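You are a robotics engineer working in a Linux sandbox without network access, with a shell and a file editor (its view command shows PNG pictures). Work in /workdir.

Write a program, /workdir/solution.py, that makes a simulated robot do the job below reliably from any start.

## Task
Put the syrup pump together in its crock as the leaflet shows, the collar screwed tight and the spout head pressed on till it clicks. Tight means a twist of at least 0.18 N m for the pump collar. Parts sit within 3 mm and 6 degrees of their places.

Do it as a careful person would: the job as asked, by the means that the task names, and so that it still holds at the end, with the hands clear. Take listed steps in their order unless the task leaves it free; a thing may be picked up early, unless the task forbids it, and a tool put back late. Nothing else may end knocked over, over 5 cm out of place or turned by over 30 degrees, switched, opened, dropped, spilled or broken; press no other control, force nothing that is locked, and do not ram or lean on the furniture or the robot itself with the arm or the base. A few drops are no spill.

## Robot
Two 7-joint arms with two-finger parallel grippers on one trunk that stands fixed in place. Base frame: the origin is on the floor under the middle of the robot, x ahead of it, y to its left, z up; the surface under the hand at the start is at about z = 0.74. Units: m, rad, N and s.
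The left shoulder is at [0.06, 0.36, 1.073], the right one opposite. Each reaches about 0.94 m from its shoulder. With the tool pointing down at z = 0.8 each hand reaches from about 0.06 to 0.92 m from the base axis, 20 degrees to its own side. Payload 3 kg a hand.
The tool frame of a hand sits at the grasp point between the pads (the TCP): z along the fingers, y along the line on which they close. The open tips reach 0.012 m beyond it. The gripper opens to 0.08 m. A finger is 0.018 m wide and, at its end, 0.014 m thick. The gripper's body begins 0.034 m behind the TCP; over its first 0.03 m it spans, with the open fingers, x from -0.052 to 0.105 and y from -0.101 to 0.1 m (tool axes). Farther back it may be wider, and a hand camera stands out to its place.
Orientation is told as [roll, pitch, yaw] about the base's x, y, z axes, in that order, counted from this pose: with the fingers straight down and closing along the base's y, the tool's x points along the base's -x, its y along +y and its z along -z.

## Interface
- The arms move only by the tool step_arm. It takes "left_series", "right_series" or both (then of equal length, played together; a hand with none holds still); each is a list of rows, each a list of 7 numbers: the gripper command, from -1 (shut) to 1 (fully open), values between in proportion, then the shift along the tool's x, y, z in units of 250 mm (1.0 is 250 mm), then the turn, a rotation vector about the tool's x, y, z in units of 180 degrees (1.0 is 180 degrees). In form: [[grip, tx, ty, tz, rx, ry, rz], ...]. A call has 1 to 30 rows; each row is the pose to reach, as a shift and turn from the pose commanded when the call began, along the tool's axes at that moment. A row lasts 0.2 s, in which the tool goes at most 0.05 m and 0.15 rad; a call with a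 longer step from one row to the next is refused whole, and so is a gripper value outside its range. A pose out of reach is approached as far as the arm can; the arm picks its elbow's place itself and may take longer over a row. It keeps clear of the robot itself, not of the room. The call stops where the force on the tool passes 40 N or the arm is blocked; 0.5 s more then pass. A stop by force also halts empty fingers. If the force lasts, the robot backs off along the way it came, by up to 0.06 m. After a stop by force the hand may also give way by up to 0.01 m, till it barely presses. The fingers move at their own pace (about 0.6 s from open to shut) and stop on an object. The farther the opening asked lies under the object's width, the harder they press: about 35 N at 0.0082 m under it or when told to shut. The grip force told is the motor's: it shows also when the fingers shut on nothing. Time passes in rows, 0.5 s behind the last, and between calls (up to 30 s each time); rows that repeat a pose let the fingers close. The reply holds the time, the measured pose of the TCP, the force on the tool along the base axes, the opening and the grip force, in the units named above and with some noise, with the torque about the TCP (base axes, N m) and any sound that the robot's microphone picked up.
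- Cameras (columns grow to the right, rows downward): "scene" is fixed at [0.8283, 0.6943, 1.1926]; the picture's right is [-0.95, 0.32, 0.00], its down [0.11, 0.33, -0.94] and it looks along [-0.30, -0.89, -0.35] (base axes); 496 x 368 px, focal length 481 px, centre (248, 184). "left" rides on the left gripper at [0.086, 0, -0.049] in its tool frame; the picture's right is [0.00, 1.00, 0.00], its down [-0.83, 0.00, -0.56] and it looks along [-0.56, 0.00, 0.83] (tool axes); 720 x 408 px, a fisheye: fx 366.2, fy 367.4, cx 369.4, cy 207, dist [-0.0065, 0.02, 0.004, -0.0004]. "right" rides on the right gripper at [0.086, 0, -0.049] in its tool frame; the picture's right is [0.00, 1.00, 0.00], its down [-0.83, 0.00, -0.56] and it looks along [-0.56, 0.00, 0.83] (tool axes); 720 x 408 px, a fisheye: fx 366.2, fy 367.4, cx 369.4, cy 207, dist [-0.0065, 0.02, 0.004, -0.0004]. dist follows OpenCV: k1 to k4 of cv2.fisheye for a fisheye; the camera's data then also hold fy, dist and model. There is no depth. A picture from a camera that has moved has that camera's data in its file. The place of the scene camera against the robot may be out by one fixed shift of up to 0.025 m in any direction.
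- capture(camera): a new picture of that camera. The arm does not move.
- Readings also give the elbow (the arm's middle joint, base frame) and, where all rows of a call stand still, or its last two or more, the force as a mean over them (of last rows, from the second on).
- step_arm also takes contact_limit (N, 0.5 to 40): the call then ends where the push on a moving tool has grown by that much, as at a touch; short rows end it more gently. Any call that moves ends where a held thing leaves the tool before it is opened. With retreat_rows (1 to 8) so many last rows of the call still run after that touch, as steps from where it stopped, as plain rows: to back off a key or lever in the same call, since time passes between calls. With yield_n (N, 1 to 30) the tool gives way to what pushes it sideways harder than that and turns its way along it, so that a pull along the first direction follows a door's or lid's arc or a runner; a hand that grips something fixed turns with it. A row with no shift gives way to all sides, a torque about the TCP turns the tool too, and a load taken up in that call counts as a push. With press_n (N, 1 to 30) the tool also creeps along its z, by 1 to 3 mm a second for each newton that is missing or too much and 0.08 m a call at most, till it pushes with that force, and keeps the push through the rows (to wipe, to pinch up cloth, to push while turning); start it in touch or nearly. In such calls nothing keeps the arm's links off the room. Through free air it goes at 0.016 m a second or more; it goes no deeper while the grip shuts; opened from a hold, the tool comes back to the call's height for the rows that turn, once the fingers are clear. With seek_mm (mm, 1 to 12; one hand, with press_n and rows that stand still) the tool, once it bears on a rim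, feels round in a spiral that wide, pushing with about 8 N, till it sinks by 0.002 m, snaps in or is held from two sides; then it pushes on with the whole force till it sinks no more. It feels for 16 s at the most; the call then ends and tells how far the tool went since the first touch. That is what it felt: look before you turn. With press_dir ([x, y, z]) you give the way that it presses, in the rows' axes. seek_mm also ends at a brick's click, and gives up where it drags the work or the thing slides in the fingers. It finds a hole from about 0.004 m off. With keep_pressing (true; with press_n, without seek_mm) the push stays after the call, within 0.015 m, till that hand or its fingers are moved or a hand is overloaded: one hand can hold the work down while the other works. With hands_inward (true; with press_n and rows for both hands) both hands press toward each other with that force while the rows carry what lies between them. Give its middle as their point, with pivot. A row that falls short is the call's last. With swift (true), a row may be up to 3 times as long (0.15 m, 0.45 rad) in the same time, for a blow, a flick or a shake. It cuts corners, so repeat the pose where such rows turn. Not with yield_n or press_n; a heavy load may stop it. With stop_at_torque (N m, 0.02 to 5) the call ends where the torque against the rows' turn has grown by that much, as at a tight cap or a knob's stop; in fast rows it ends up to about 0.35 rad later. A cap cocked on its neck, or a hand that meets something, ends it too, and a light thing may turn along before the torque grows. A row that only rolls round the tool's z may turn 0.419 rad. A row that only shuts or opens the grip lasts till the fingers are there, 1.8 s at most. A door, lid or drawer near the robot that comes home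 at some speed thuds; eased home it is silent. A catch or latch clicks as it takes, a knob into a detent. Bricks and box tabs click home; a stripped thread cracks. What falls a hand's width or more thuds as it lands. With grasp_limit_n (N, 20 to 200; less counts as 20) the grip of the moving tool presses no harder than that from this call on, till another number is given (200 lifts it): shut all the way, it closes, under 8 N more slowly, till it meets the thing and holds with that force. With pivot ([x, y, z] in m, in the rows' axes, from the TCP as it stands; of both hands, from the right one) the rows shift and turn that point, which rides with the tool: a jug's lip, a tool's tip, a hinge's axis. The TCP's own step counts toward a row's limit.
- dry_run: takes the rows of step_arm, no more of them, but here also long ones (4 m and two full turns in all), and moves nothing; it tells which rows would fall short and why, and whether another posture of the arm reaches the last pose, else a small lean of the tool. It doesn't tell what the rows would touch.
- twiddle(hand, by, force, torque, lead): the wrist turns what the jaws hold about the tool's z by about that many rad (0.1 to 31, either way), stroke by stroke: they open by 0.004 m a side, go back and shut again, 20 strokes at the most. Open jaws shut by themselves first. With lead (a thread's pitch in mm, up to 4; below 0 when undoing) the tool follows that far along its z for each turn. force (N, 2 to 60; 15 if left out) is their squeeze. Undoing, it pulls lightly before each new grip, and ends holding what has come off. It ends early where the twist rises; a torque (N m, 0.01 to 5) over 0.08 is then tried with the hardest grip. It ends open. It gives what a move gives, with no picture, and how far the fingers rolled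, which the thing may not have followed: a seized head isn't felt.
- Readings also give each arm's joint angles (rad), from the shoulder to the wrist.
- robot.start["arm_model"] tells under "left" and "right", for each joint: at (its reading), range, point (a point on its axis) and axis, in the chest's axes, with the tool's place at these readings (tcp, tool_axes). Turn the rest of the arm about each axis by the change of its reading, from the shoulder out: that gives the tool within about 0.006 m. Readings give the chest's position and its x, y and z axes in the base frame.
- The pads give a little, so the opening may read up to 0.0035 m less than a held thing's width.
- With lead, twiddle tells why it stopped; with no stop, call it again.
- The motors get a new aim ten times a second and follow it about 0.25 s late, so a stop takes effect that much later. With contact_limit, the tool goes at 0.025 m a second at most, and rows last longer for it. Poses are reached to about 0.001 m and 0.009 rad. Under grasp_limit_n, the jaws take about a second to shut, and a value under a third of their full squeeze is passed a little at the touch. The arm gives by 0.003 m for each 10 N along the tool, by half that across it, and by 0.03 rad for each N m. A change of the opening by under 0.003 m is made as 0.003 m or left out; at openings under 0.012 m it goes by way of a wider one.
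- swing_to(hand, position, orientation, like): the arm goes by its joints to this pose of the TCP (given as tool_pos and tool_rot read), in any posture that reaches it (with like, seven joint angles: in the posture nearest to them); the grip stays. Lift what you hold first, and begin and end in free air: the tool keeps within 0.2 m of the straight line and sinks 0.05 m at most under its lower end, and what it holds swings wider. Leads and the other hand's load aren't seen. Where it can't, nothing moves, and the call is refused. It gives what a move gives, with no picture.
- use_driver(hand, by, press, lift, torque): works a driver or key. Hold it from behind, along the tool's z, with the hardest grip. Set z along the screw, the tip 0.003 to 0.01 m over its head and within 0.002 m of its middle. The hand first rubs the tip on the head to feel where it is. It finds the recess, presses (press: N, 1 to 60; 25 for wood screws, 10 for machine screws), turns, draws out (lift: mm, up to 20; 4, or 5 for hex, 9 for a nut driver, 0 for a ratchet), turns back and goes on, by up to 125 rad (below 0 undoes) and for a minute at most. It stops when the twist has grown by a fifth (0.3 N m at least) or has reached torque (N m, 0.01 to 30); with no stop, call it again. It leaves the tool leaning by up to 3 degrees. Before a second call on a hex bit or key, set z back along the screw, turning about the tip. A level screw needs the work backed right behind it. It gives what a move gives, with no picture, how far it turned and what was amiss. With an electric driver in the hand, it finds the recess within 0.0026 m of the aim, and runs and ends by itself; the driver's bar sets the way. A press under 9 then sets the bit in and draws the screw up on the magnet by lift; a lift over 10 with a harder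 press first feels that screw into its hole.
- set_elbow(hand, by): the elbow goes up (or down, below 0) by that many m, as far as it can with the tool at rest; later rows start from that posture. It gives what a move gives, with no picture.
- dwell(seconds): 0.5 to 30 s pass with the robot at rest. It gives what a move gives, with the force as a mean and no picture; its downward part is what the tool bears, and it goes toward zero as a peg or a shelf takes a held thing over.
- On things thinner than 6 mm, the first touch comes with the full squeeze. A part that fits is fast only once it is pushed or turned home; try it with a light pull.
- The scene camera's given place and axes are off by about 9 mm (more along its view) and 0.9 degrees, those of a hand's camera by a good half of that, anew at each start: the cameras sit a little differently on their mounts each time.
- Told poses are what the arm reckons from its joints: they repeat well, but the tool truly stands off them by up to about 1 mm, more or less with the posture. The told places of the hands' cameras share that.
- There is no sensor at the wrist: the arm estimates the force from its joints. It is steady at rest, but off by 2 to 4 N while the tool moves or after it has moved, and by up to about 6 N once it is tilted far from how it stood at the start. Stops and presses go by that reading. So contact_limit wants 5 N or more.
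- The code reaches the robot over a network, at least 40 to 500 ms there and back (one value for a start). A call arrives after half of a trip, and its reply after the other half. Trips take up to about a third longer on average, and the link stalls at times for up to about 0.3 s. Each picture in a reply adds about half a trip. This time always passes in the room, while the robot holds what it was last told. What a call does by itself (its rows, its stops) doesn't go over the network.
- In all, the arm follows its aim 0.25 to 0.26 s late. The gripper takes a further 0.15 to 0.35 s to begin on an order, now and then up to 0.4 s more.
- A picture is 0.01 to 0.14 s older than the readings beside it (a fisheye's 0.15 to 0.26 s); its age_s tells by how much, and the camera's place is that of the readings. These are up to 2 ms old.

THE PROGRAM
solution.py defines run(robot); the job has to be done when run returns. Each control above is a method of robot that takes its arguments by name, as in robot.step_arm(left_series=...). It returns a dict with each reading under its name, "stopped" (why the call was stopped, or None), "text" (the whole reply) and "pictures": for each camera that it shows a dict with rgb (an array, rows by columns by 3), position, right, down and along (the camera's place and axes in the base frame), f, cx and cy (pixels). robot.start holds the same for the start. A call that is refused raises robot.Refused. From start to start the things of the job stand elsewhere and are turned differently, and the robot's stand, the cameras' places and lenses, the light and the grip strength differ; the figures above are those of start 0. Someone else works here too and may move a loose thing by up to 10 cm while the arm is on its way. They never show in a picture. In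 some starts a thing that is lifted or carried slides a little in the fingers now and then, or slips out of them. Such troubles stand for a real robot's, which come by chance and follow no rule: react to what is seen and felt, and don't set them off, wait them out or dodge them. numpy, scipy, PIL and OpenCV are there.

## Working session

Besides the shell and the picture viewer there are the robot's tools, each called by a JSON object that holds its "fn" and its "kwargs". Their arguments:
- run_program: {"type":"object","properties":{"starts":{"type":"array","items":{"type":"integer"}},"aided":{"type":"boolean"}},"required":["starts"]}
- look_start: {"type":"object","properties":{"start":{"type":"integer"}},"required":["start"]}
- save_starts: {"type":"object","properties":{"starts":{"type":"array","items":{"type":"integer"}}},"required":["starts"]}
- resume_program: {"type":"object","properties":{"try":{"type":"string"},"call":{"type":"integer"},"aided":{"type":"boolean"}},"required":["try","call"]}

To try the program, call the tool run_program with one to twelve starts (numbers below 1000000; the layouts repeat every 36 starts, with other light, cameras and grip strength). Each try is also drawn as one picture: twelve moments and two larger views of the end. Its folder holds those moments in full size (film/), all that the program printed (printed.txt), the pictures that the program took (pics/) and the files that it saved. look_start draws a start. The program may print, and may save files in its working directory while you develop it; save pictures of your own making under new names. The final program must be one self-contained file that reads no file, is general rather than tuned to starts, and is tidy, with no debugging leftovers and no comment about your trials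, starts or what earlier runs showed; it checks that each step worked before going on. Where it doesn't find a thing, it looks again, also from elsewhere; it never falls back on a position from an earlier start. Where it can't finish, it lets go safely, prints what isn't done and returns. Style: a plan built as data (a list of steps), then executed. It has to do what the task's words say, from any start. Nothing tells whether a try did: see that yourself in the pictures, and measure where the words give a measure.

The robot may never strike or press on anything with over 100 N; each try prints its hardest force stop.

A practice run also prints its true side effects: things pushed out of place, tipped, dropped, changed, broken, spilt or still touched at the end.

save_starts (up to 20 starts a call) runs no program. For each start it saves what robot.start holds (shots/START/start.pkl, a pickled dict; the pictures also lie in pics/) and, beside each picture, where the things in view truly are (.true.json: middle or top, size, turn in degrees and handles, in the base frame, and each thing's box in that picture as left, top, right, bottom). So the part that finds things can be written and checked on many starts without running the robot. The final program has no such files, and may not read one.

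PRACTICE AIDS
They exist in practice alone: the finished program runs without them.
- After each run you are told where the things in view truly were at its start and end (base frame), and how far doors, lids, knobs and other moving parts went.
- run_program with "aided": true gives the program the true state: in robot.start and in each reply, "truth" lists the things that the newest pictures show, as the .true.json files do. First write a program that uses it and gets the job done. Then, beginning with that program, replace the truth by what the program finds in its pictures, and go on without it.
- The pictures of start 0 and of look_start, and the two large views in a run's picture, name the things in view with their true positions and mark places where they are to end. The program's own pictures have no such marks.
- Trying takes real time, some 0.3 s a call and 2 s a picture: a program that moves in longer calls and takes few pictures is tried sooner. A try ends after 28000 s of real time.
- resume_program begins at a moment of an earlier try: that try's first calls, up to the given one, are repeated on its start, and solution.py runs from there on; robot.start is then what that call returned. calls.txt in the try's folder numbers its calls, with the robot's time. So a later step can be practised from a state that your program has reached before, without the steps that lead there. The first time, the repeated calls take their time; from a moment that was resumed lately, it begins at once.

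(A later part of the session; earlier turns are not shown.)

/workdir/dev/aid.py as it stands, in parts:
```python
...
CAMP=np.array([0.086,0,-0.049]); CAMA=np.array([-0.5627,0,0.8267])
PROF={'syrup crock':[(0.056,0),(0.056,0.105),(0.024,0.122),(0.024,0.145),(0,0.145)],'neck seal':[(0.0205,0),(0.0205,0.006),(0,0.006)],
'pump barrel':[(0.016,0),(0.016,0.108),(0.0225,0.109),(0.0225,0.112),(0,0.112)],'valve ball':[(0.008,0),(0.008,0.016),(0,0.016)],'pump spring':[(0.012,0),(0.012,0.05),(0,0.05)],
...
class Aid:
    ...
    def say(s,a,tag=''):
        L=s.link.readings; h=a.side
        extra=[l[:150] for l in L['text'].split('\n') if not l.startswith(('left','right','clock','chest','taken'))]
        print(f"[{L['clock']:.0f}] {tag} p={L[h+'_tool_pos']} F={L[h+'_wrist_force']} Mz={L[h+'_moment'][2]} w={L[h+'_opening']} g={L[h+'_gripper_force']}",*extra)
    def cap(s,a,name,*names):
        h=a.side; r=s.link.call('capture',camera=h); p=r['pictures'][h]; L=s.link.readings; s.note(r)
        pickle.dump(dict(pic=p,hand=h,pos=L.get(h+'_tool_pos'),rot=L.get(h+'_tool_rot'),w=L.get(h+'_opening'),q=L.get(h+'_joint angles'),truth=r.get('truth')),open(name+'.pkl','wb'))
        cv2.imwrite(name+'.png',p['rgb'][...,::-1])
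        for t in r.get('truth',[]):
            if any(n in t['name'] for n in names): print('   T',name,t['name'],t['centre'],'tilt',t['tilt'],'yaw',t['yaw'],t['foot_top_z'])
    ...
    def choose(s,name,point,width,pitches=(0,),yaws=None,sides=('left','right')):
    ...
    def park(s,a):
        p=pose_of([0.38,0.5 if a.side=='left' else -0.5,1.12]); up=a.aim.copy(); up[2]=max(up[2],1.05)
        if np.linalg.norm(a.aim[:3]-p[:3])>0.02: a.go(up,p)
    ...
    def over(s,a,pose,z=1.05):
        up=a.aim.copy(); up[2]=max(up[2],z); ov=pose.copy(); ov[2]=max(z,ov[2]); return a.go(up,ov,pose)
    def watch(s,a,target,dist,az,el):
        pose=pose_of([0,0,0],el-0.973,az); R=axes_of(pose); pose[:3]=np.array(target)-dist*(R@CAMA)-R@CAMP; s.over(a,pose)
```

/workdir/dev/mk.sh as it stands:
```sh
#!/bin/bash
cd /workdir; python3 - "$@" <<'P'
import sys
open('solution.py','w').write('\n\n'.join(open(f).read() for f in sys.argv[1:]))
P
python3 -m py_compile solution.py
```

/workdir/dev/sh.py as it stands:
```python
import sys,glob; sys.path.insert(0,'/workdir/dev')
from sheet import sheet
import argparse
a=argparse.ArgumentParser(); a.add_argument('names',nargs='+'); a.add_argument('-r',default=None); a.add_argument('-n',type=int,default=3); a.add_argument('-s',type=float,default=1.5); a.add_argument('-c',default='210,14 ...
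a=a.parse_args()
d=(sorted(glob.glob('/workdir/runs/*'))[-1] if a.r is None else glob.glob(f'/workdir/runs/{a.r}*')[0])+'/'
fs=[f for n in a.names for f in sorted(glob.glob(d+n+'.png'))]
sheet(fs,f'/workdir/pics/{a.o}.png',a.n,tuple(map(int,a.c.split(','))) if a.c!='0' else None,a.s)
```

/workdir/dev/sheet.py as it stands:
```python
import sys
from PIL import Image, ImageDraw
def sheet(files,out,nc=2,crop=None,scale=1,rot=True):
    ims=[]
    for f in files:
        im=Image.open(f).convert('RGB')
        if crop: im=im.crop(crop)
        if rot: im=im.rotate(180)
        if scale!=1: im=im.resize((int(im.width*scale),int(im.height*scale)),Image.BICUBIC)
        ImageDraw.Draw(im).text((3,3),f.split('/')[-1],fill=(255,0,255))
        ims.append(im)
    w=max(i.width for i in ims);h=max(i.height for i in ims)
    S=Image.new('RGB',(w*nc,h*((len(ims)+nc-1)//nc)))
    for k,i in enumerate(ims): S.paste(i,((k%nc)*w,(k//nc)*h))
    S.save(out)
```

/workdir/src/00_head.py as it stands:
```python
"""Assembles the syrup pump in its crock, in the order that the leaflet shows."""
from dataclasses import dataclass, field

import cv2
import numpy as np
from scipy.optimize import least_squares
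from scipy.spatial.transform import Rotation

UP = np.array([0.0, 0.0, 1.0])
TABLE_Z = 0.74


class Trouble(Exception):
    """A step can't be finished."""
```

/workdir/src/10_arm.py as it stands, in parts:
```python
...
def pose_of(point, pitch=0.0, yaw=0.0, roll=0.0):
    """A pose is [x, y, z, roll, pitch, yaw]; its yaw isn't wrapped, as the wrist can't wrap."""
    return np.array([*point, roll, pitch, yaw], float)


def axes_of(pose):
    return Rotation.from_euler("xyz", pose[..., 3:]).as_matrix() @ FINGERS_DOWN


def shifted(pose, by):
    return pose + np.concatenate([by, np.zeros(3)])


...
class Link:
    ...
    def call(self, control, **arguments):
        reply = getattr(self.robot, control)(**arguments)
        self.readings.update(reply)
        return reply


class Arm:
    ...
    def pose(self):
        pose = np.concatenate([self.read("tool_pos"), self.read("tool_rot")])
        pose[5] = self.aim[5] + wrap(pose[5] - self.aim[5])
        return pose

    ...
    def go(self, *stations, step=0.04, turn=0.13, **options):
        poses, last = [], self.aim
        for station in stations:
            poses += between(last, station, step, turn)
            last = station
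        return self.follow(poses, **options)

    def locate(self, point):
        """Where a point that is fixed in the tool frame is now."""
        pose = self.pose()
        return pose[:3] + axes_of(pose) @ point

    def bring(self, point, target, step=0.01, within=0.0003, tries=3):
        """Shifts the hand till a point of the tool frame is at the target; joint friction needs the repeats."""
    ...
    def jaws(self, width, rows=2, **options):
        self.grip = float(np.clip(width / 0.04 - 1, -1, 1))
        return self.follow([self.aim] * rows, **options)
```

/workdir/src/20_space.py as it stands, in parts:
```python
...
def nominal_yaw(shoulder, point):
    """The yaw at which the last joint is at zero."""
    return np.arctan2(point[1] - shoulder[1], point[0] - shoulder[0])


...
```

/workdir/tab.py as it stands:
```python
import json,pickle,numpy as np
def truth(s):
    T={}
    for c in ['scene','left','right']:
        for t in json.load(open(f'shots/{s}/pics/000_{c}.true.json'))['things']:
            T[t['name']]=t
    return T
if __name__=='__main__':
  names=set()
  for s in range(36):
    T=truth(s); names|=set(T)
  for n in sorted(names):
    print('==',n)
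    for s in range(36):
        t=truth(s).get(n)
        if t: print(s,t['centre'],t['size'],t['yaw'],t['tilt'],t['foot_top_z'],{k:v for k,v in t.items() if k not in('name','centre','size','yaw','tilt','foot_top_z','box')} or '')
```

```bash
cd /workdir; cat > dev/e2.py <<'E'
def take(A,name,z,width,force=200,pitches=(0,),sides=('left',),xy=None,yaws=None):
    P=np.array([*(A.T[name]['centre'][:2] if xy is None else xy),z])
    a,g=A.choose(name,P,width,pitches,sides=sides,yaws=yaws)
    a.jaws(width,1); A.over(a,shifted(g,[0,0,0.06]),1.0); A.cap(a,name[-4:]+'_0',name); a.go(shifted(g,[0,0,0.01]),step=0.02); a.bring(np.zeros(3),P)
    a.jaws(0,4,grasp_limit_n=force); A.say(a,'shut'); 
    a.go(shifted(a.aim,[0,0,0.02]),step=0.01); A.cap(a,name[-4:]+'_1',name)
    return a,g
def run(robot):
    A=Aid(robot)
    a=A.arms['left']; a.grip=0.25; a.go(shifted(a.aim,[0,0,0.15])); A.cap(a,'x')
    A.T.update({t['name']:t for t in TRUE})
    C=np.array([0.636,0,0.878]); w=A.arms['right']
    A.watch(w,C+[0,0,0.03],0.26,np.pi/2,0.15); A.cap(w,'w0','neck')
    yaw=nominal_yaw(a.shoulder,C)
    a,g=take(A,'pump barrel',0.8555,0.07)
    A.over(a,pose_of(C+[0,0,0.13],0,yaw),1.02); a.bring(np.array([0,0,0.11]),C+[0,0,0.012]); A.cap(a,'b2','barrel')
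    a.go(shifted(a.aim,[0,0,-0.06]),step=0.005,contact_limit=6); A.say(a,'in'); A.cap(a,'b3','barrel')
    a.bring(np.array([0,0,0.03]),a.locate([0,0,0.03])*[0,0,1]+C*[1,1,0])
    a.go(shifted(a.aim,[0,0,-0.06]),step=0.005,contact_limit=6); A.say(a,'in'); A.cap(a,'b4','barrel')
    a.jaws(0.065); a.go(shifted(a.aim,[0,0,0.03])); A.cap(a,'b5','barrel','neck'); A.cap(w,'w1')
    a,g=take(A,'valve ball',0.7535,0.04)
    A.over(a,pose_of(C+[0,0,0.025],0,yaw),1.0); a.bring(np.zeros(3),C+[0,0,0.021]); a.jaws(0.03); A.say(a,'ball'); A.cap(a,'c2','ball')
    a,g=take(A,'pump spring',0.79,0.05,pitches=(0,-0.1,-0.2))
    A.over(a,pose_of(C+[0,0,0.07],g[4],yaw),1.0); a.bring(axes_of(g).T@[0,0,-0.05],C+[0,0,0.012]); A.cap(a,'d2','spring')
    a.go(shifted(a.aim,[0,0,-0.04]),step=0.005,contact_limit=6); A.say(a,'in'); a.jaws(0.04);A.say(a,'spring'); A.cap(a,'d3','spring','ball')
    a,g=take(A,'pump plunger',0.806,0.04)
    A.over(a,pose_of(C+[0,0,0.085],0,yaw),1.0); a.bring(np.array([0,0,0.066]),C+[0,0,0.012]); A.cap(a,'e2','plunger')
    a.go(shifted(a.aim,[0,0,-0.03]),step=0.003,contact_limit=6); A.say(a,'in'); A.cap(a,'e3','plunger','spring')
    for i in range(4):
        a.go(shifted(a.aim,[0,0,-0.006]),step=0.003,contact_limit=8); A.say(a,'in')
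    A.cap(a,'e4','plunger','spring')
    a.jaws(0.04); a.go(shifted(a.aim,[0,0,0.05])); A.cap(a,'e5','plunger','spring','ball'); A.cap(w,'w2')
E
python3 - <<'E'
from tab import truth
open('dev/true.py','w').write('TRUE='+repr([t for n,t in truth(27).items() if n!='neck seal'])+'\n')
E
dev/mk.sh src/00_head.py src/10_arm.py src/20_space.py dev/aid.py dev/true.py dev/e2.py; tail -2 runs/013_start27/calls.txt
```

```text
25 27.8 s step_arm
26 27.9 s capture
```

{"fn": "resume_program", "kwargs": {"try": "runs/013_start27", "call": 26, "aided": true}}

```text
start 27: the program ran to its end; ended at 132 s after 88 calls; force stops 0; side effects: none; picture: runs/014_start27/film.png
truly, at the start (base frame, m): neck seal middle [0.676, 0.215, 0.759], turned -109.0 degrees; pump barrel middle [0.73, 0.154, 0.796], turned 41.0 degrees; valve ball middle [0.502, 0.066, 0.748], turned -25.0 degrees; pump spring middle [0.845, 0.256, 0.765], turned -25.0 degrees; pump plunger middle [0.783, 0.223, 0.779], turned -146.0 degrees; portion ring middle [0.311, -0.032, 0.747], turned -67.0 degrees; pump collar middle [0.54, -0.265, 0.752], turned 128.0 degrees; spout head middle [0.425, -0.142, 0.755], turned -65.0 degrees; valve rest middle [0.687, 0.245, 0.75], turned -109.0 degrees; syrup pump leaflet middle [0.816, -0.254, 0.873], turned -139.0 degrees; syrup crock middle [0.636, 0.0, 0.809], turned -135.0 degrees; drying block middle [0.795, 0.131, 0.765], turned -135.0 degrees
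truly, at the end (base frame, m): neck seal middle [0.637, 0.0, 0.879], turned -131.0 degrees; pump barrel middle [0.636, 0.0, 0.829], turned 26.0 degrees; pump plunger middle [0.636, 0.0, 0.89], turned -156.0 degrees; portion ring middle [0.311, -0.032, 0.747], turned -67.0 degrees; pump collar middle [0.54, -0.265, 0.752], turned 128.0 degrees; spout head middle [0.425, -0.142, 0.755], turned -65.0 degrees; syrup crock middle [0.636, 0.0, 0.809], turned -135.0 degrees; syrup pump leaflet middle [0.816, -0.254, 0.873], turned -139.0 degrees; drying block middle [0.795, 0.131, 0.765], turned -135.0 degrees; valve rest middle [0.687, 0.246, 0.75], turned -108.0 degrees
 0.066, 0.768] tilt 0 yaw -25.0 [0.76, 0.776]
[80] ball p=[0.6358, 0.0001, 0.8996] F=[0.2, -1.8, -0.9] Mz=0.03 w=0.0296 g=0.1
   T c2 valve ball [0.637, -0.001, 0.804] tilt 124 yaw -165.0 [0.792, 0.815]
choose pump spring left [0.845  0.256  0.79   0.     0.     1.0683] clear 0.022
   T ring_0 pump spring [0.845, 0.256, 0.765] tilt 0 yaw -25.0 [0.74, 0.79]
[92] shut p=[0.8455, 0.2559, 0.7906] F=[-0.4, -0.9, 0.1] Mz=0.23 w=0.0232 g=28.5
   T ring_1 pump spring [0.845, 0.256, 0.785] tilt 0 yaw -25.0 [0.76, 0.81]
   T d2 pump spring [0.636, 0.0, 0.914] tilt 0 yaw -118.0 [0.889, 0.939]
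[103] in p=[0.636, -0.0001, 0.9001] F=[0.0, -1.7, 0.9] Mz=0.23 w=0.0232 g=28.5
[104] spring p=[0.636, 0.0, 0.9001] F=[-0.1, -1.7, 1.0] Mz=0.24 w=0.0401 g=0.1
   T d3 valve ball [0.636, 0.0, 0.803] tilt 120 yaw -177.0 [0.792, 0.815]
   T d3 pump spring [0.637, 0.001, 0.825] tilt 0 yaw -118.0 [0.8, 0.851]
choose pump plunger left [ 0.783   0.223   0.806   0.      0.     -0.3873] clear 0.022
   T nger_0 pump plunger [0.783, 0.223, 0.779] tilt 0 yaw -146.0 [0.74, 0.819]
[114] shut p=[0.7832, 0.2228, 0.8064] F=[0.9, -1.8, 0.3] Mz=0.2 w=0.011 g=28.9
   T nger_1 pump plunger [0.783, 0.223, 0.799] tilt 1 yaw -146.0 [0.759, 0.839]
   T e2 pump plunger [0.636, 0.0, 0.929] tilt 1 yaw -156.0 [0.89, 0.969]
[124] in p=[0.6363, -0.0003, 0.9249] F=[1.6, -1.9, 0.7] Mz=0.18 w=0.011 g=28.1
   T e3 pump spring [0.637, 0.001, 0.826] tilt 0 yaw -118.0 [0.8, 0.851]
   T e3 pump plunger [0.636, 0.0, 0.898] tilt 1 yaw -156.0 [0.859, 0.938]
[125] in p=[0.6368, -0.0004, 0.92] F=[0.8, -2.1, -0.3] Mz=0.21 w=0.011 g=27.6
[126] in p=[0.6371, -0.0009, 0.9167] F=[-0.5, -0.7, 5.7] Mz=0.29 w=0.011 g=27.9
[128] in p=[0.6372, -0.0012, 0.9168] F=[-0.3, -0.6, 0.6] Mz=0.23 w=0.011 g=27.5 stopped in row 3 (left hand): the force on the tool changed by as much as was asked; the commanded pose now lies on the row's line, as far along as th
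[129] in p=[0.6371, -0.0006, 0.9167] F=[1.2, -1.4, 0.3] Mz=0.19 w=0.011 g=27.9 stopped in row 3 (left hand): the force on the tool changed by as much as was asked; the commanded pose now lies on the row's line, as far along as th
   T e4 pump spring [0.637, 0.001, 0.826] tilt 0 yaw -118.0 [0.8, 0.851]
   T e4 pump plunger [0.636, 0.0, 0.89] tilt 1 yaw -156.0 [0.85, 0.93]
   T e5 valve ball [0.636, 0.0, 0.803] tilt 121 yaw -177.0 [0.792, 0.815]
   T e5 pump spring [0.637, 0.001, 0.825] tilt 0 yaw -118.0 [0.8, 0.851]
   T e5 pump plunger [0.636, 0.0, 0.89] tilt 0 yaw -156.0 [0.85, 0.929]
```

```bash
cd /workdir; head -16 runs/014*/printed.txt | cut -c1-200; python3 dev/sh.py w0 w1 w2 rrel_1 b2 b5 ball_1 c2 ring_1 d2 e2 e5 -n 4 -s 1.4 -c 210,110,530,408
```

```text
   T w0 neck seal [0.637, 0.0, 0.879] tilt 0 yaw -131.0 [0.875, 0.882]
choose pump barrel left [ 0.73    0.154   0.8555  0.      0.     -0.2983] clear 0.0407
   T rrel_0 pump barrel [0.73, 0.154, 0.796] tilt 0 yaw 41.0 [0.74, 0.852]
[46] shut p=[0.7302, 0.1544, 0.8556] F=[-1.1, -1.2, -0.2] Mz=0.14 w=0.0445 g=27.9
   T rrel_1 pump barrel [0.73, 0.154, 0.816] tilt 0 yaw 41.0 [0.76, 0.872]
   T b2 pump barrel [0.636, 0.0, 0.94] tilt 0 yaw 26.0 [0.884, 0.996]
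[55] in p=[0.636, 0.0002, 0.9399] F=[0.0, -2.1, 0.3] Mz=0.26 w=0.0445 g=28.3
   T b3 pump barrel [0.636, -0.001, 0.88] tilt 0 yaw 26.0 [0.824, 0.936]
[59] in p=[0.6367, 0.0001, 0.8904] F=[0.2, -1.7, 0.3] Mz=0.17 w=0.0445 g=28.6 stopped in row 13 (left hand): the force on the tool changed by as much as was asked; the commanded pose now lies on the r
   T b4 pump barrel [0.637, -0.001, 0.83] tilt 0 yaw 26.0 [0.774, 0.887]
   T b5 neck seal [0.637, 0.0, 0.879] tilt 0 yaw -131.0 [0.875, 0.882]
   T b5 pump barrel [0.637, 0.0, 0.83] tilt 0 yaw 26.0 [0.773, 0.886]
choose valve ball left [ 0.502   0.066   0.7535  0.      0.     -0.587 ] clear 0.0391
   T ball_0 valve ball [0.502, 0.066, 0.748] tilt 0 yaw -25.0 [0.74, 0.756]
[71] shut p=[0.5021, 0.0663, 0.7542] F=[0.3, -2.4, 0.0] Mz=-0.06 w=0.0146 g=27.9
   T ball_1 valve ball [0.502, 0.066, 0.768] tilt 0 yaw -25.0 [0.76, 0.776]
```

View /workdir/pics/a.png

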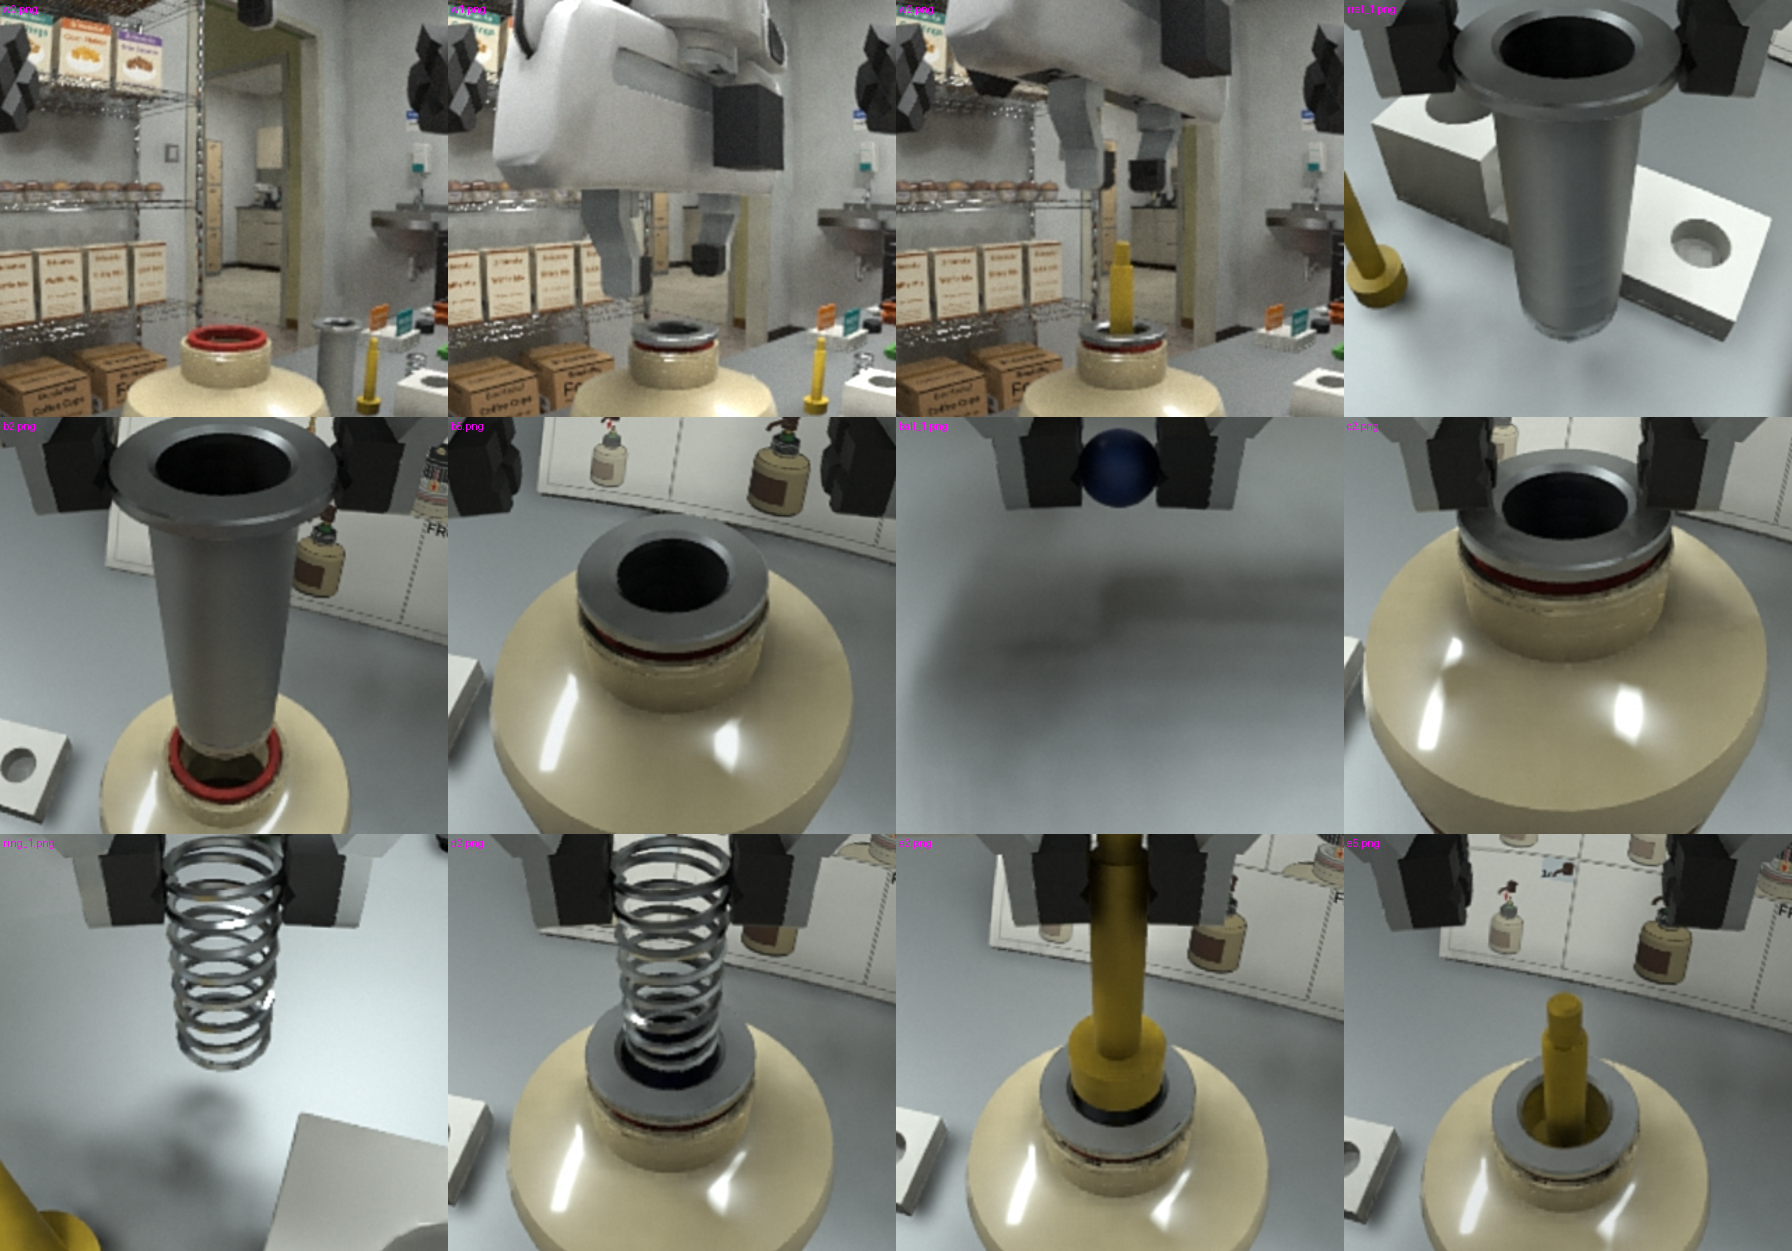

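```bash
cd /workdir; sed -n '1,8p' dev/e2.py | sed '/^def run/,$d' > dev/take.py; cat > dev/e3.py <<'E'
def run(robot):
    A=Aid(robot)
    A.T.update({t['name']:t for t in TRUE if t['name'] in('pump collar','syrup crock','spout head','portion ring')})
    w=A.arms['left']; A.park(w)
    C=np.array([0.636,0,0.878])
    r=A.arms['right']; r.go(shifted(r.aim,[0,-0.1,0.1]))
    A.watch(w,C+[0,0,0.03],0.26,-np.pi/2,0.15)
    a,g=take(A,'pump collar',0.7695,0.078,sides=('right',))
    yaw=nominal_yaw(a.shoulder,C)
    A.over(a,pose_of(C+[0,0,0.09],0,yaw),1.02); a.bring(np.array([0,0,0.02]),C+[0,0,0.045]); A.cap(a,'f2','collar')
    a.go(shifted(a.aim,[0,0,-0.05]),step=0.003,contact_limit=6); A.say(a,'in'); A.cap(a,'f3','collar','plunger'); A.cap(w,'w1')
    for i in range(5):
        r=A.link.call('twiddle',hand='right',by=3.0,force=30,torque=0.25,lead=3); A.say(a,'tw'); A.cap(a,f'g{i}','collar','crock'); A.cap(w,f'w2{i}')
        if i==0: print(r['text'], r.keys())
E
dev/mk.sh src/00_head.py src/10_arm.py src/20_space.py dev/aid.py dev/true.py dev/take.py dev/e3.py; tail -2 runs/014_start27/calls.txt
```

```text
113 132.0 s capture
114 132.2 s capture
```

{"fn": "resume_program", "kwargs": {"try": "runs/014_start27", "call": 114, "aided": true}}

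```text
start 27: the program ran to its end; ended at 273 s after 37 calls; force stops 0; side effects: none; picture: runs/015_start27/film.png
truly, at the start (base frame, m): neck seal middle [0.676, 0.215, 0.759], turned -109.0 degrees; pump barrel middle [0.73, 0.154, 0.796], turned 41.0 degrees; valve ball middle [0.502, 0.066, 0.748], turned -25.0 degrees; pump spring middle [0.845, 0.256, 0.765], turned -25.0 degrees; pump plunger middle [0.783, 0.223, 0.779], turned -146.0 degrees; portion ring middle [0.311, -0.032, 0.747], turned -67.0 degrees; pump collar middle [0.54, -0.265, 0.752], turned 128.0 degrees; spout head middle [0.425, -0.142, 0.755], turned -65.0 degrees; valve rest middle [0.687, 0.245, 0.75], turned -109.0 degrees; syrup pump leaflet middle [0.816, -0.254, 0.873], turned -139.0 degrees; syrup crock middle [0.636, 0.0, 0.809], turned -135.0 degrees; drying block middle [0.795, 0.131, 0.765], turned -135.0 degrees
truly, at the end (base frame, m): pump plunger middle [0.636, 0.0, 0.89], turned -156.0 degrees; portion ring middle [0.311, -0.032, 0.747], turned -67.0 degrees; pump collar middle [0.636, 0.0, 0.881], turned 7.0 degrees; spout head middle [0.425, -0.142, 0.755], turned -65.0 degrees; syrup crock middle [0.636, 0.0, 0.809], turned -135.0 degrees; valve rest middle [0.687, 0.246, 0.75], turned -108.0 degrees; drying block middle [0.795, 0.131, 0.765], turned -135.0 degrees; syrup pump leaflet middle [0.816, -0.254, 0.873], turned -139.0 degrees
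0.13 w=0.0692 g=0.1 fingers rolled: 3.002 strokes: 3
   T g0 pump collar [0.636, 0.0, 0.887] tilt 0 yaw -24.0 [0.875, 0.899]
   T g0 syrup crock [0.636, 0.0, 0.809] tilt 0 yaw -135.0 [0.74, 0.878]
clock: 186.1
left_tool_pos: [0.6358, 0.1627, 0.977]
left_tool_rot: [0.002, -0.824, -1.571]
left_wrist_force: [-0.2, -5.8, -2.4]
left_mean force: [-0.25, -5.75, -2.35]
left_moment: [0.08, -0.04, 0.09]
left_opening: 0.08
left_gripper_force: 0.1
left_joint angles: [0.737, 0.356, -0.646, 2.019, 1.213, 1.147, -2.171]
left_elbow: [0.2199, 0.2808, 1.3461]
right_tool_pos: [0.6368, -0.0001, 0.9045]
right_tool_rot: [-0.002, 0.0, -0.352]
right_wrist_force: [-1.0, 0.1, -0.3]
right_mean force: [-1.02, 0.02, -0.37]
right_moment: [0.08, 0.07, -0.13]
right_opening: 0.0692
right_gripper_force: 0.1
right_joint angles: [0.812, 0.606, -0.297, 1.669, 0.215, 0.901, 0.784]
right_elbow: [0.246, -0.199, 1.288]
chest position: [0.0, -0.0, 1.0732]
chest axes: [[1.0, 0.0, 0.0], [0.0, 1.0, 0.0], [0.0, 0.0, 1.0]]
fingers rolled: 3.002
strokes: 3 dict_keys(['stopped', 'text', 'clock', 'left_tool_pos', 'left_tool_rot', 'left_wrist_force', 'left_mean force', 'left_moment', 'left_opening', 'left_gripper_force', 'left_joint angles', 'left_elbow', 'right_tool_pos', 'right_tool_rot', 'right_wrist_force', 'right_mean force', 'right_moment', 'right_opening', 'right_gripper_force', 'right_joint angles', 'right_elbow', 'chest position', 'chest axes', 'fingers rolled', 'strokes', 'truth', 'pictures'])
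[202] tw p=[0.6368, 0.0001, 0.9033] F=[-1.3, -0.6, 0.2] Mz=-0.2 w=0.069 g=0.0 fingers rolled: 3.002 strokes: 2
   T g1 pump collar [0.636, 0.0, 0.886] tilt 0 yaw 164.0 [0.874, 0.898]
   T g1 syrup crock [0.636, 0.0, 0.809] tilt 0 yaw -135.0 [0.74, 0.878]
[226] tw p=[0.6364, 0.0001, 0.9021] F=[-1.2, -0.1, 0.7] Mz=-0.21 w=0.0689 g=0.1 fingers rolled: 3.002 strokes: 3
   T g2 pump collar [0.636, 0.0, 0.884] tilt 0 yaw -8.0 [0.872, 0.896]
   T g2 syrup crock [0.636, 0.0, 0.809] tilt 0 yaw -135.0 [0.74, 0.878]
[249] tw p=[0.6367, -0.0, 0.9011] F=[-0.5, -0.1, 0.1] Mz=-0.19 w=0.0688 g=0.0 fingers rolled: 3.002 strokes: 3
   T g3 pump collar [0.636, 0.0, 0.883] tilt 0 yaw 179.0 [0.871, 0.895]
   T g3 syrup crock [0.636, 0.0, 0.809] tilt 0 yaw -135.0 [0.74, 0.878]
[273] tw p=[0.6367, -0.0001, 0.8994] F=[0.1, -0.9, -0.4] Mz=-0.05 w=0.0688 g=0.0 fingers rolled: 3.002 strokes: 3
   T g4 pump collar [0.636, 0.0, 0.881] tilt 0 yaw 7.0 [0.869, 0.893]
   T g4 syrup crock [0.636, 0.0, 0.809] tilt 0 yaw -135.0 [0.74, 0.878]
```

```bash
cd /workdir; head -12 runs/015*/printed.txt | cut -c1-250; python3 dev/sh.py llar_1 f2 f3 g4 w1 w20 w22 w24 -n 4 -s 1.4 -c 210,110,530,408
```

```text
choose pump collar right [ 0.54   -0.265   0.7695  0.      0.      0.1954] clear 0.0364
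   T llar_0 pump collar [0.54, -0.265, 0.752] tilt 0 yaw 128.0 [0.74, 0.764]
[158] shut p=[0.5398, -0.2647, 0.7694] F=[-0.5, -0.1, 0.4] Mz=-0.09 w=0.0542 g=28.0
   T llar_1 pump collar [0.54, -0.265, 0.772] tilt 0 yaw 128.0 [0.76, 0.784]
   T f2 pump collar [0.636, 0.0, 0.926] tilt 1 yaw 148.0 [0.913, 0.938]
[170] in p=[0.6361, -0.0, 0.9057] F=[0.3, -0.9, 0.0] Mz=-0.18 w=0.0542 g=27.9 stopped in row 14 (right hand): the force on the tool changed by as much as was asked; the commanded pose now lies on the row's line, as far along as 
   T f3 pump plunger [0.636, 0.0, 0.89] tilt 0 yaw -156.0 [0.85, 0.929]
   T f3 pump collar [0.636, 0.0, 0.888] tilt 0 yaw 148.0 [0.876, 0.9]
[186] tw p=[0.6368, -0.0001, 0.9045] F=[-1.0, 0.1, -0.3] Mz=-0.13 w=0.0692 g=0.1 fingers rolled: 3.002 strokes: 3
   T g0 pump collar [0.636, 0.0, 0.887] tilt 0 yaw -24.0 [0.875, 0.899]
   T g0 syrup crock [0.636, 0.0, 0.809] tilt 0 yaw -135.0 [0.74, 0.878]
clock: 186.1
```

View /workdir/pics/a.png

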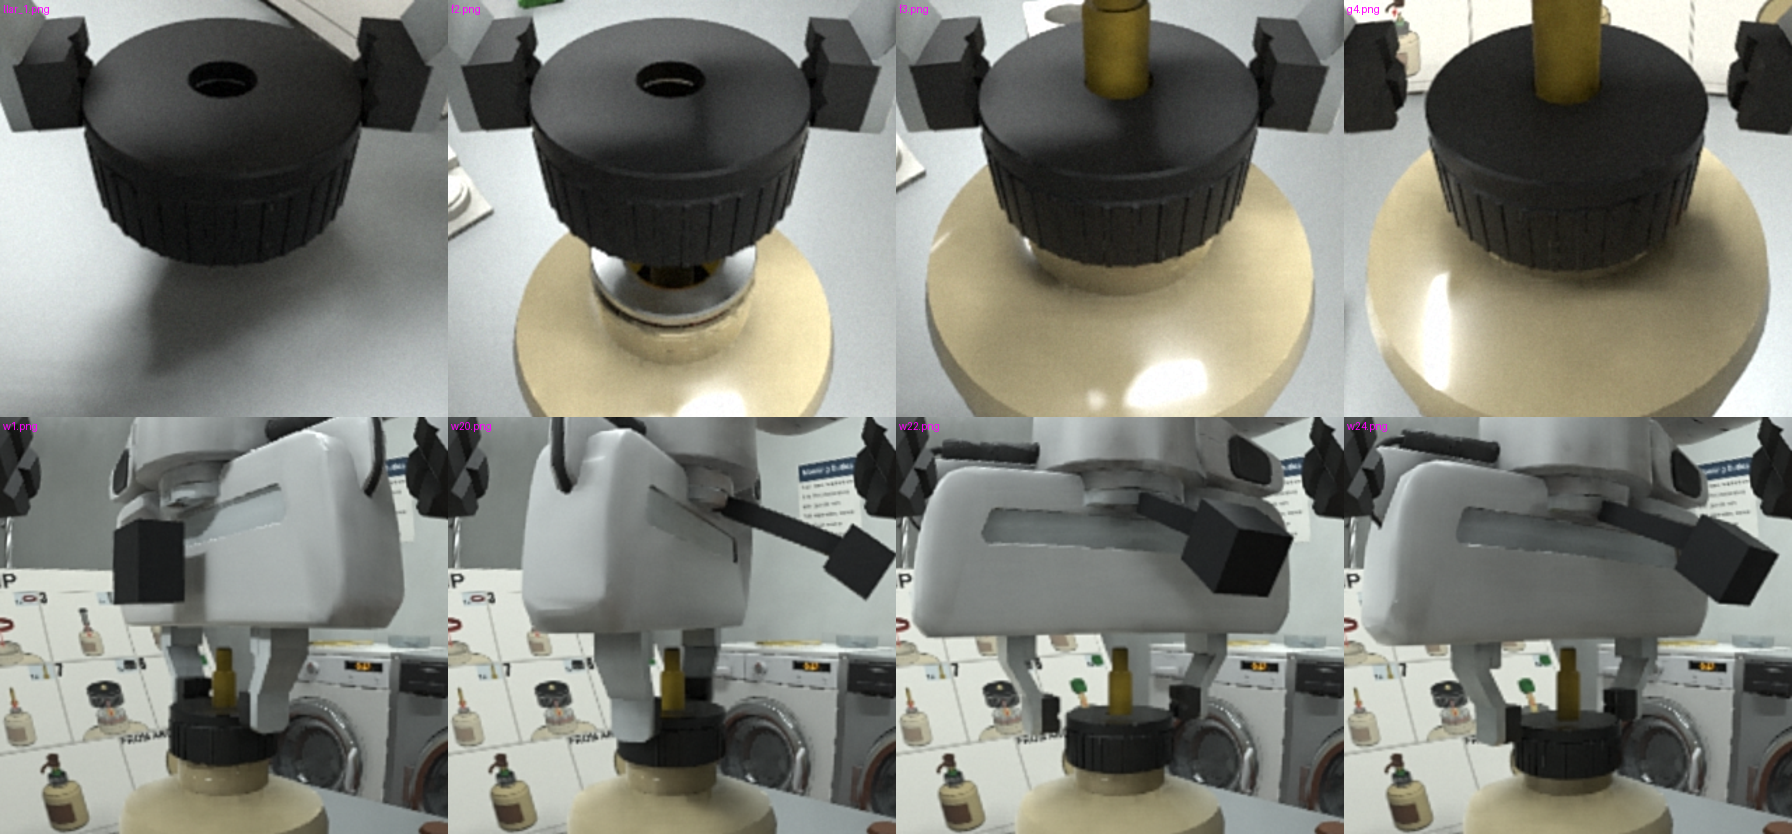

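```bash
cd /workdir; cat > dev/e4.py <<'E'
def run(robot):
    A=Aid(robot)
    A.T.update({t['name']:t for t in TRUE if t['name'] in('syrup crock','spout head','portion ring')})
    w=A.arms['left']; a=A.arms['right']
    C=np.array([0.636,0,0.878])
    for i in range(4):
        r=A.link.call('twiddle',hand='right',by=3.0,force=30,torque=0.25,lead=3); A.say(a,'tw'); A.cap(a,f'g{i}','collar','crock','plunger')
        if r['fingers rolled']<2.9: print([l for l in r['text'].split('\n') if not l.startswith(('left','right'))],r['stopped']); break
    A.cap(w,'w1')
    a.aim=a.pose(); a.grip=0.8
    for i in range(2):
        a.jaws(0,4,grasp_limit_n=200); A.link.call('dwell',seconds=0.5); A.say(a,'grip')
        for k in range(5):
            st=a.go(a.aim+[0,0,0,0,0,-0.015]); A.link.call('dwell',seconds=0.5); A.say(a,f'turn {a.pose()[5]:.3f} {a.aim[5]:.3f}')
        A.cap(a,f'h{i}','collar','crock'); a.jaws(0.07); A.say(a,'open')
        break
E
dev/mk.sh src/00_head.py src/10_arm.py src/20_space.py dev/aid.py dev/true.py dev/take.py dev/e4.py; tail -1 runs/015_start27/calls.txt
```

```text
151 273.0 s capture
```

{"fn": "resume_program", "kwargs": {"try": "runs/015_start27", "call": 151, "aided": true}}

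```text
start 27: the program ran to its end; ended at 335 s after 20 calls; force stops 0; side effects: none; picture: runs/016_start27/film.png
truly, at the start (base frame, m): neck seal middle [0.676, 0.215, 0.759], turned -109.0 degrees; pump barrel middle [0.73, 0.154, 0.796], turned 41.0 degrees; valve ball middle [0.502, 0.066, 0.748], turned -25.0 degrees; pump spring middle [0.845, 0.256, 0.765], turned -25.0 degrees; pump plunger middle [0.783, 0.223, 0.779], turned -146.0 degrees; portion ring middle [0.311, -0.032, 0.747], turned -67.0 degrees; pump collar middle [0.54, -0.265, 0.752], turned 128.0 degrees; spout head middle [0.425, -0.142, 0.755], turned -65.0 degrees; valve rest middle [0.687, 0.245, 0.75], turned -109.0 degrees; syrup pump leaflet middle [0.816, -0.254, 0.873], turned -139.0 degrees; syrup crock middle [0.636, 0.0, 0.809], turned -135.0 degrees; drying block middle [0.795, 0.131, 0.765], turned -135.0 degrees
truly, at the end (base frame, m): pump plunger middle [0.634, 0.001, 0.89], turned -162.0 degrees; portion ring middle [0.311, -0.032, 0.747], turned -67.0 degrees; pump collar middle [0.635, 0.001, 0.879], turned 127.0 degrees; spout head middle [0.425, -0.142, 0.755], turned -65.0 degrees; syrup crock middle [0.635, 0.001, 0.809], turned -150.0 degrees; valve rest middle [0.687, 0.246, 0.75], turned -108.0 degrees; drying block middle [0.795, 0.131, 0.765], turned -135.0 degrees; syrup pump leaflet middle [0.816, -0.254, 0.873], turned -139.0 degrees
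[297] tw p=[0.6368, -0.0002, 0.8981] F=[-1.0, -0.7, -1.0] Mz=-0.28 w=0.0689 g=0.1 fingers rolled: 3.002 strokes: 3
   T g0 pump plunger [0.636, 0.0, 0.89] tilt 0 yaw -156.0 [0.851, 0.93]
   T g0 pump collar [0.636, 0.0, 0.88] tilt 0 yaw -165.0 [0.868, 0.892]
   T g0 syrup crock [0.636, 0.0, 0.809] tilt 0 yaw -135.0 [0.74, 0.878]
[321] tw p=[0.6358, 0.0021, 0.8982] F=[-1.0, -0.7, 0.0] Mz=-0.21 w=0.0683 g=0.0 fingers rolled: 0.925 strokes: 3 stopped: the twist at the wrist rose to the torque asked for
   T g1 pump plunger [0.634, 0.002, 0.89] tilt 0 yaw -158.0 [0.85, 0.929]
   T g1 pump collar [0.635, 0.001, 0.879] tilt 0 yaw 131.0 [0.867, 0.891]
   T g1 syrup crock [0.635, 0.001, 0.809] tilt 0 yaw -146.0 [0.74, 0.878]
['clock: 320.7', 'chest position: [0.0, -0.0, 1.0732]', 'chest axes: [[1.0, 0.0, 0.0], [0.0, 1.0, 0.0], [0.0, 0.0, 1.0]]', 'fingers rolled: 0.925', 'strokes: 3', 'stopped: the twist at the wrist rose to the torque asked for'] the twist at the wrist rose to the torque asked for
[324] grip p=[0.6359, 0.0018, 0.8982] F=[-0.9, -1.2, 0.3] Mz=-0.16 w=0.053 g=28.1
[326] turn 0.347 0.345 p=[0.6363, 0.0016, 0.8981] F=[1.1, 2.2, 1.1] Mz=-0.26 w=0.053 g=27.5
[328] turn 0.333 0.330 p=[0.6361, 0.0017, 0.8981] F=[-1.7, -2.2, 1.8] Mz=0.0 w=0.053 g=28.2
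[330] turn 0.316 0.315 p=[0.6364, 0.0015, 0.8979] F=[1.7, -2.4, 0.4] Mz=-0.23 w=0.053 g=27.8
[332] turn 0.302 0.300 p=[0.6361, 0.001, 0.8978] F=[-0.3, -2.9, 0.5] Mz=-0.13 w=0.053 g=27.3
[334] turn 0.288 0.285 p=[0.636, 0.0014, 0.898] F=[-0.7, -3.7, 0.6] Mz=0.03 w=0.053 g=27.8
   T h0 pump collar [0.635, 0.001, 0.879] tilt 0 yaw 127.0 [0.867, 0.891]
   T h0 syrup crock [0.635, 0.001, 0.809] tilt 0 yaw -150.0 [0.74, 0.878]
[335] open p=[0.6356, 0.0023, 0.8979] F=[-0.6, -0.8, -0.1] Mz=-0.19 w=0.0701 g=0.1
```

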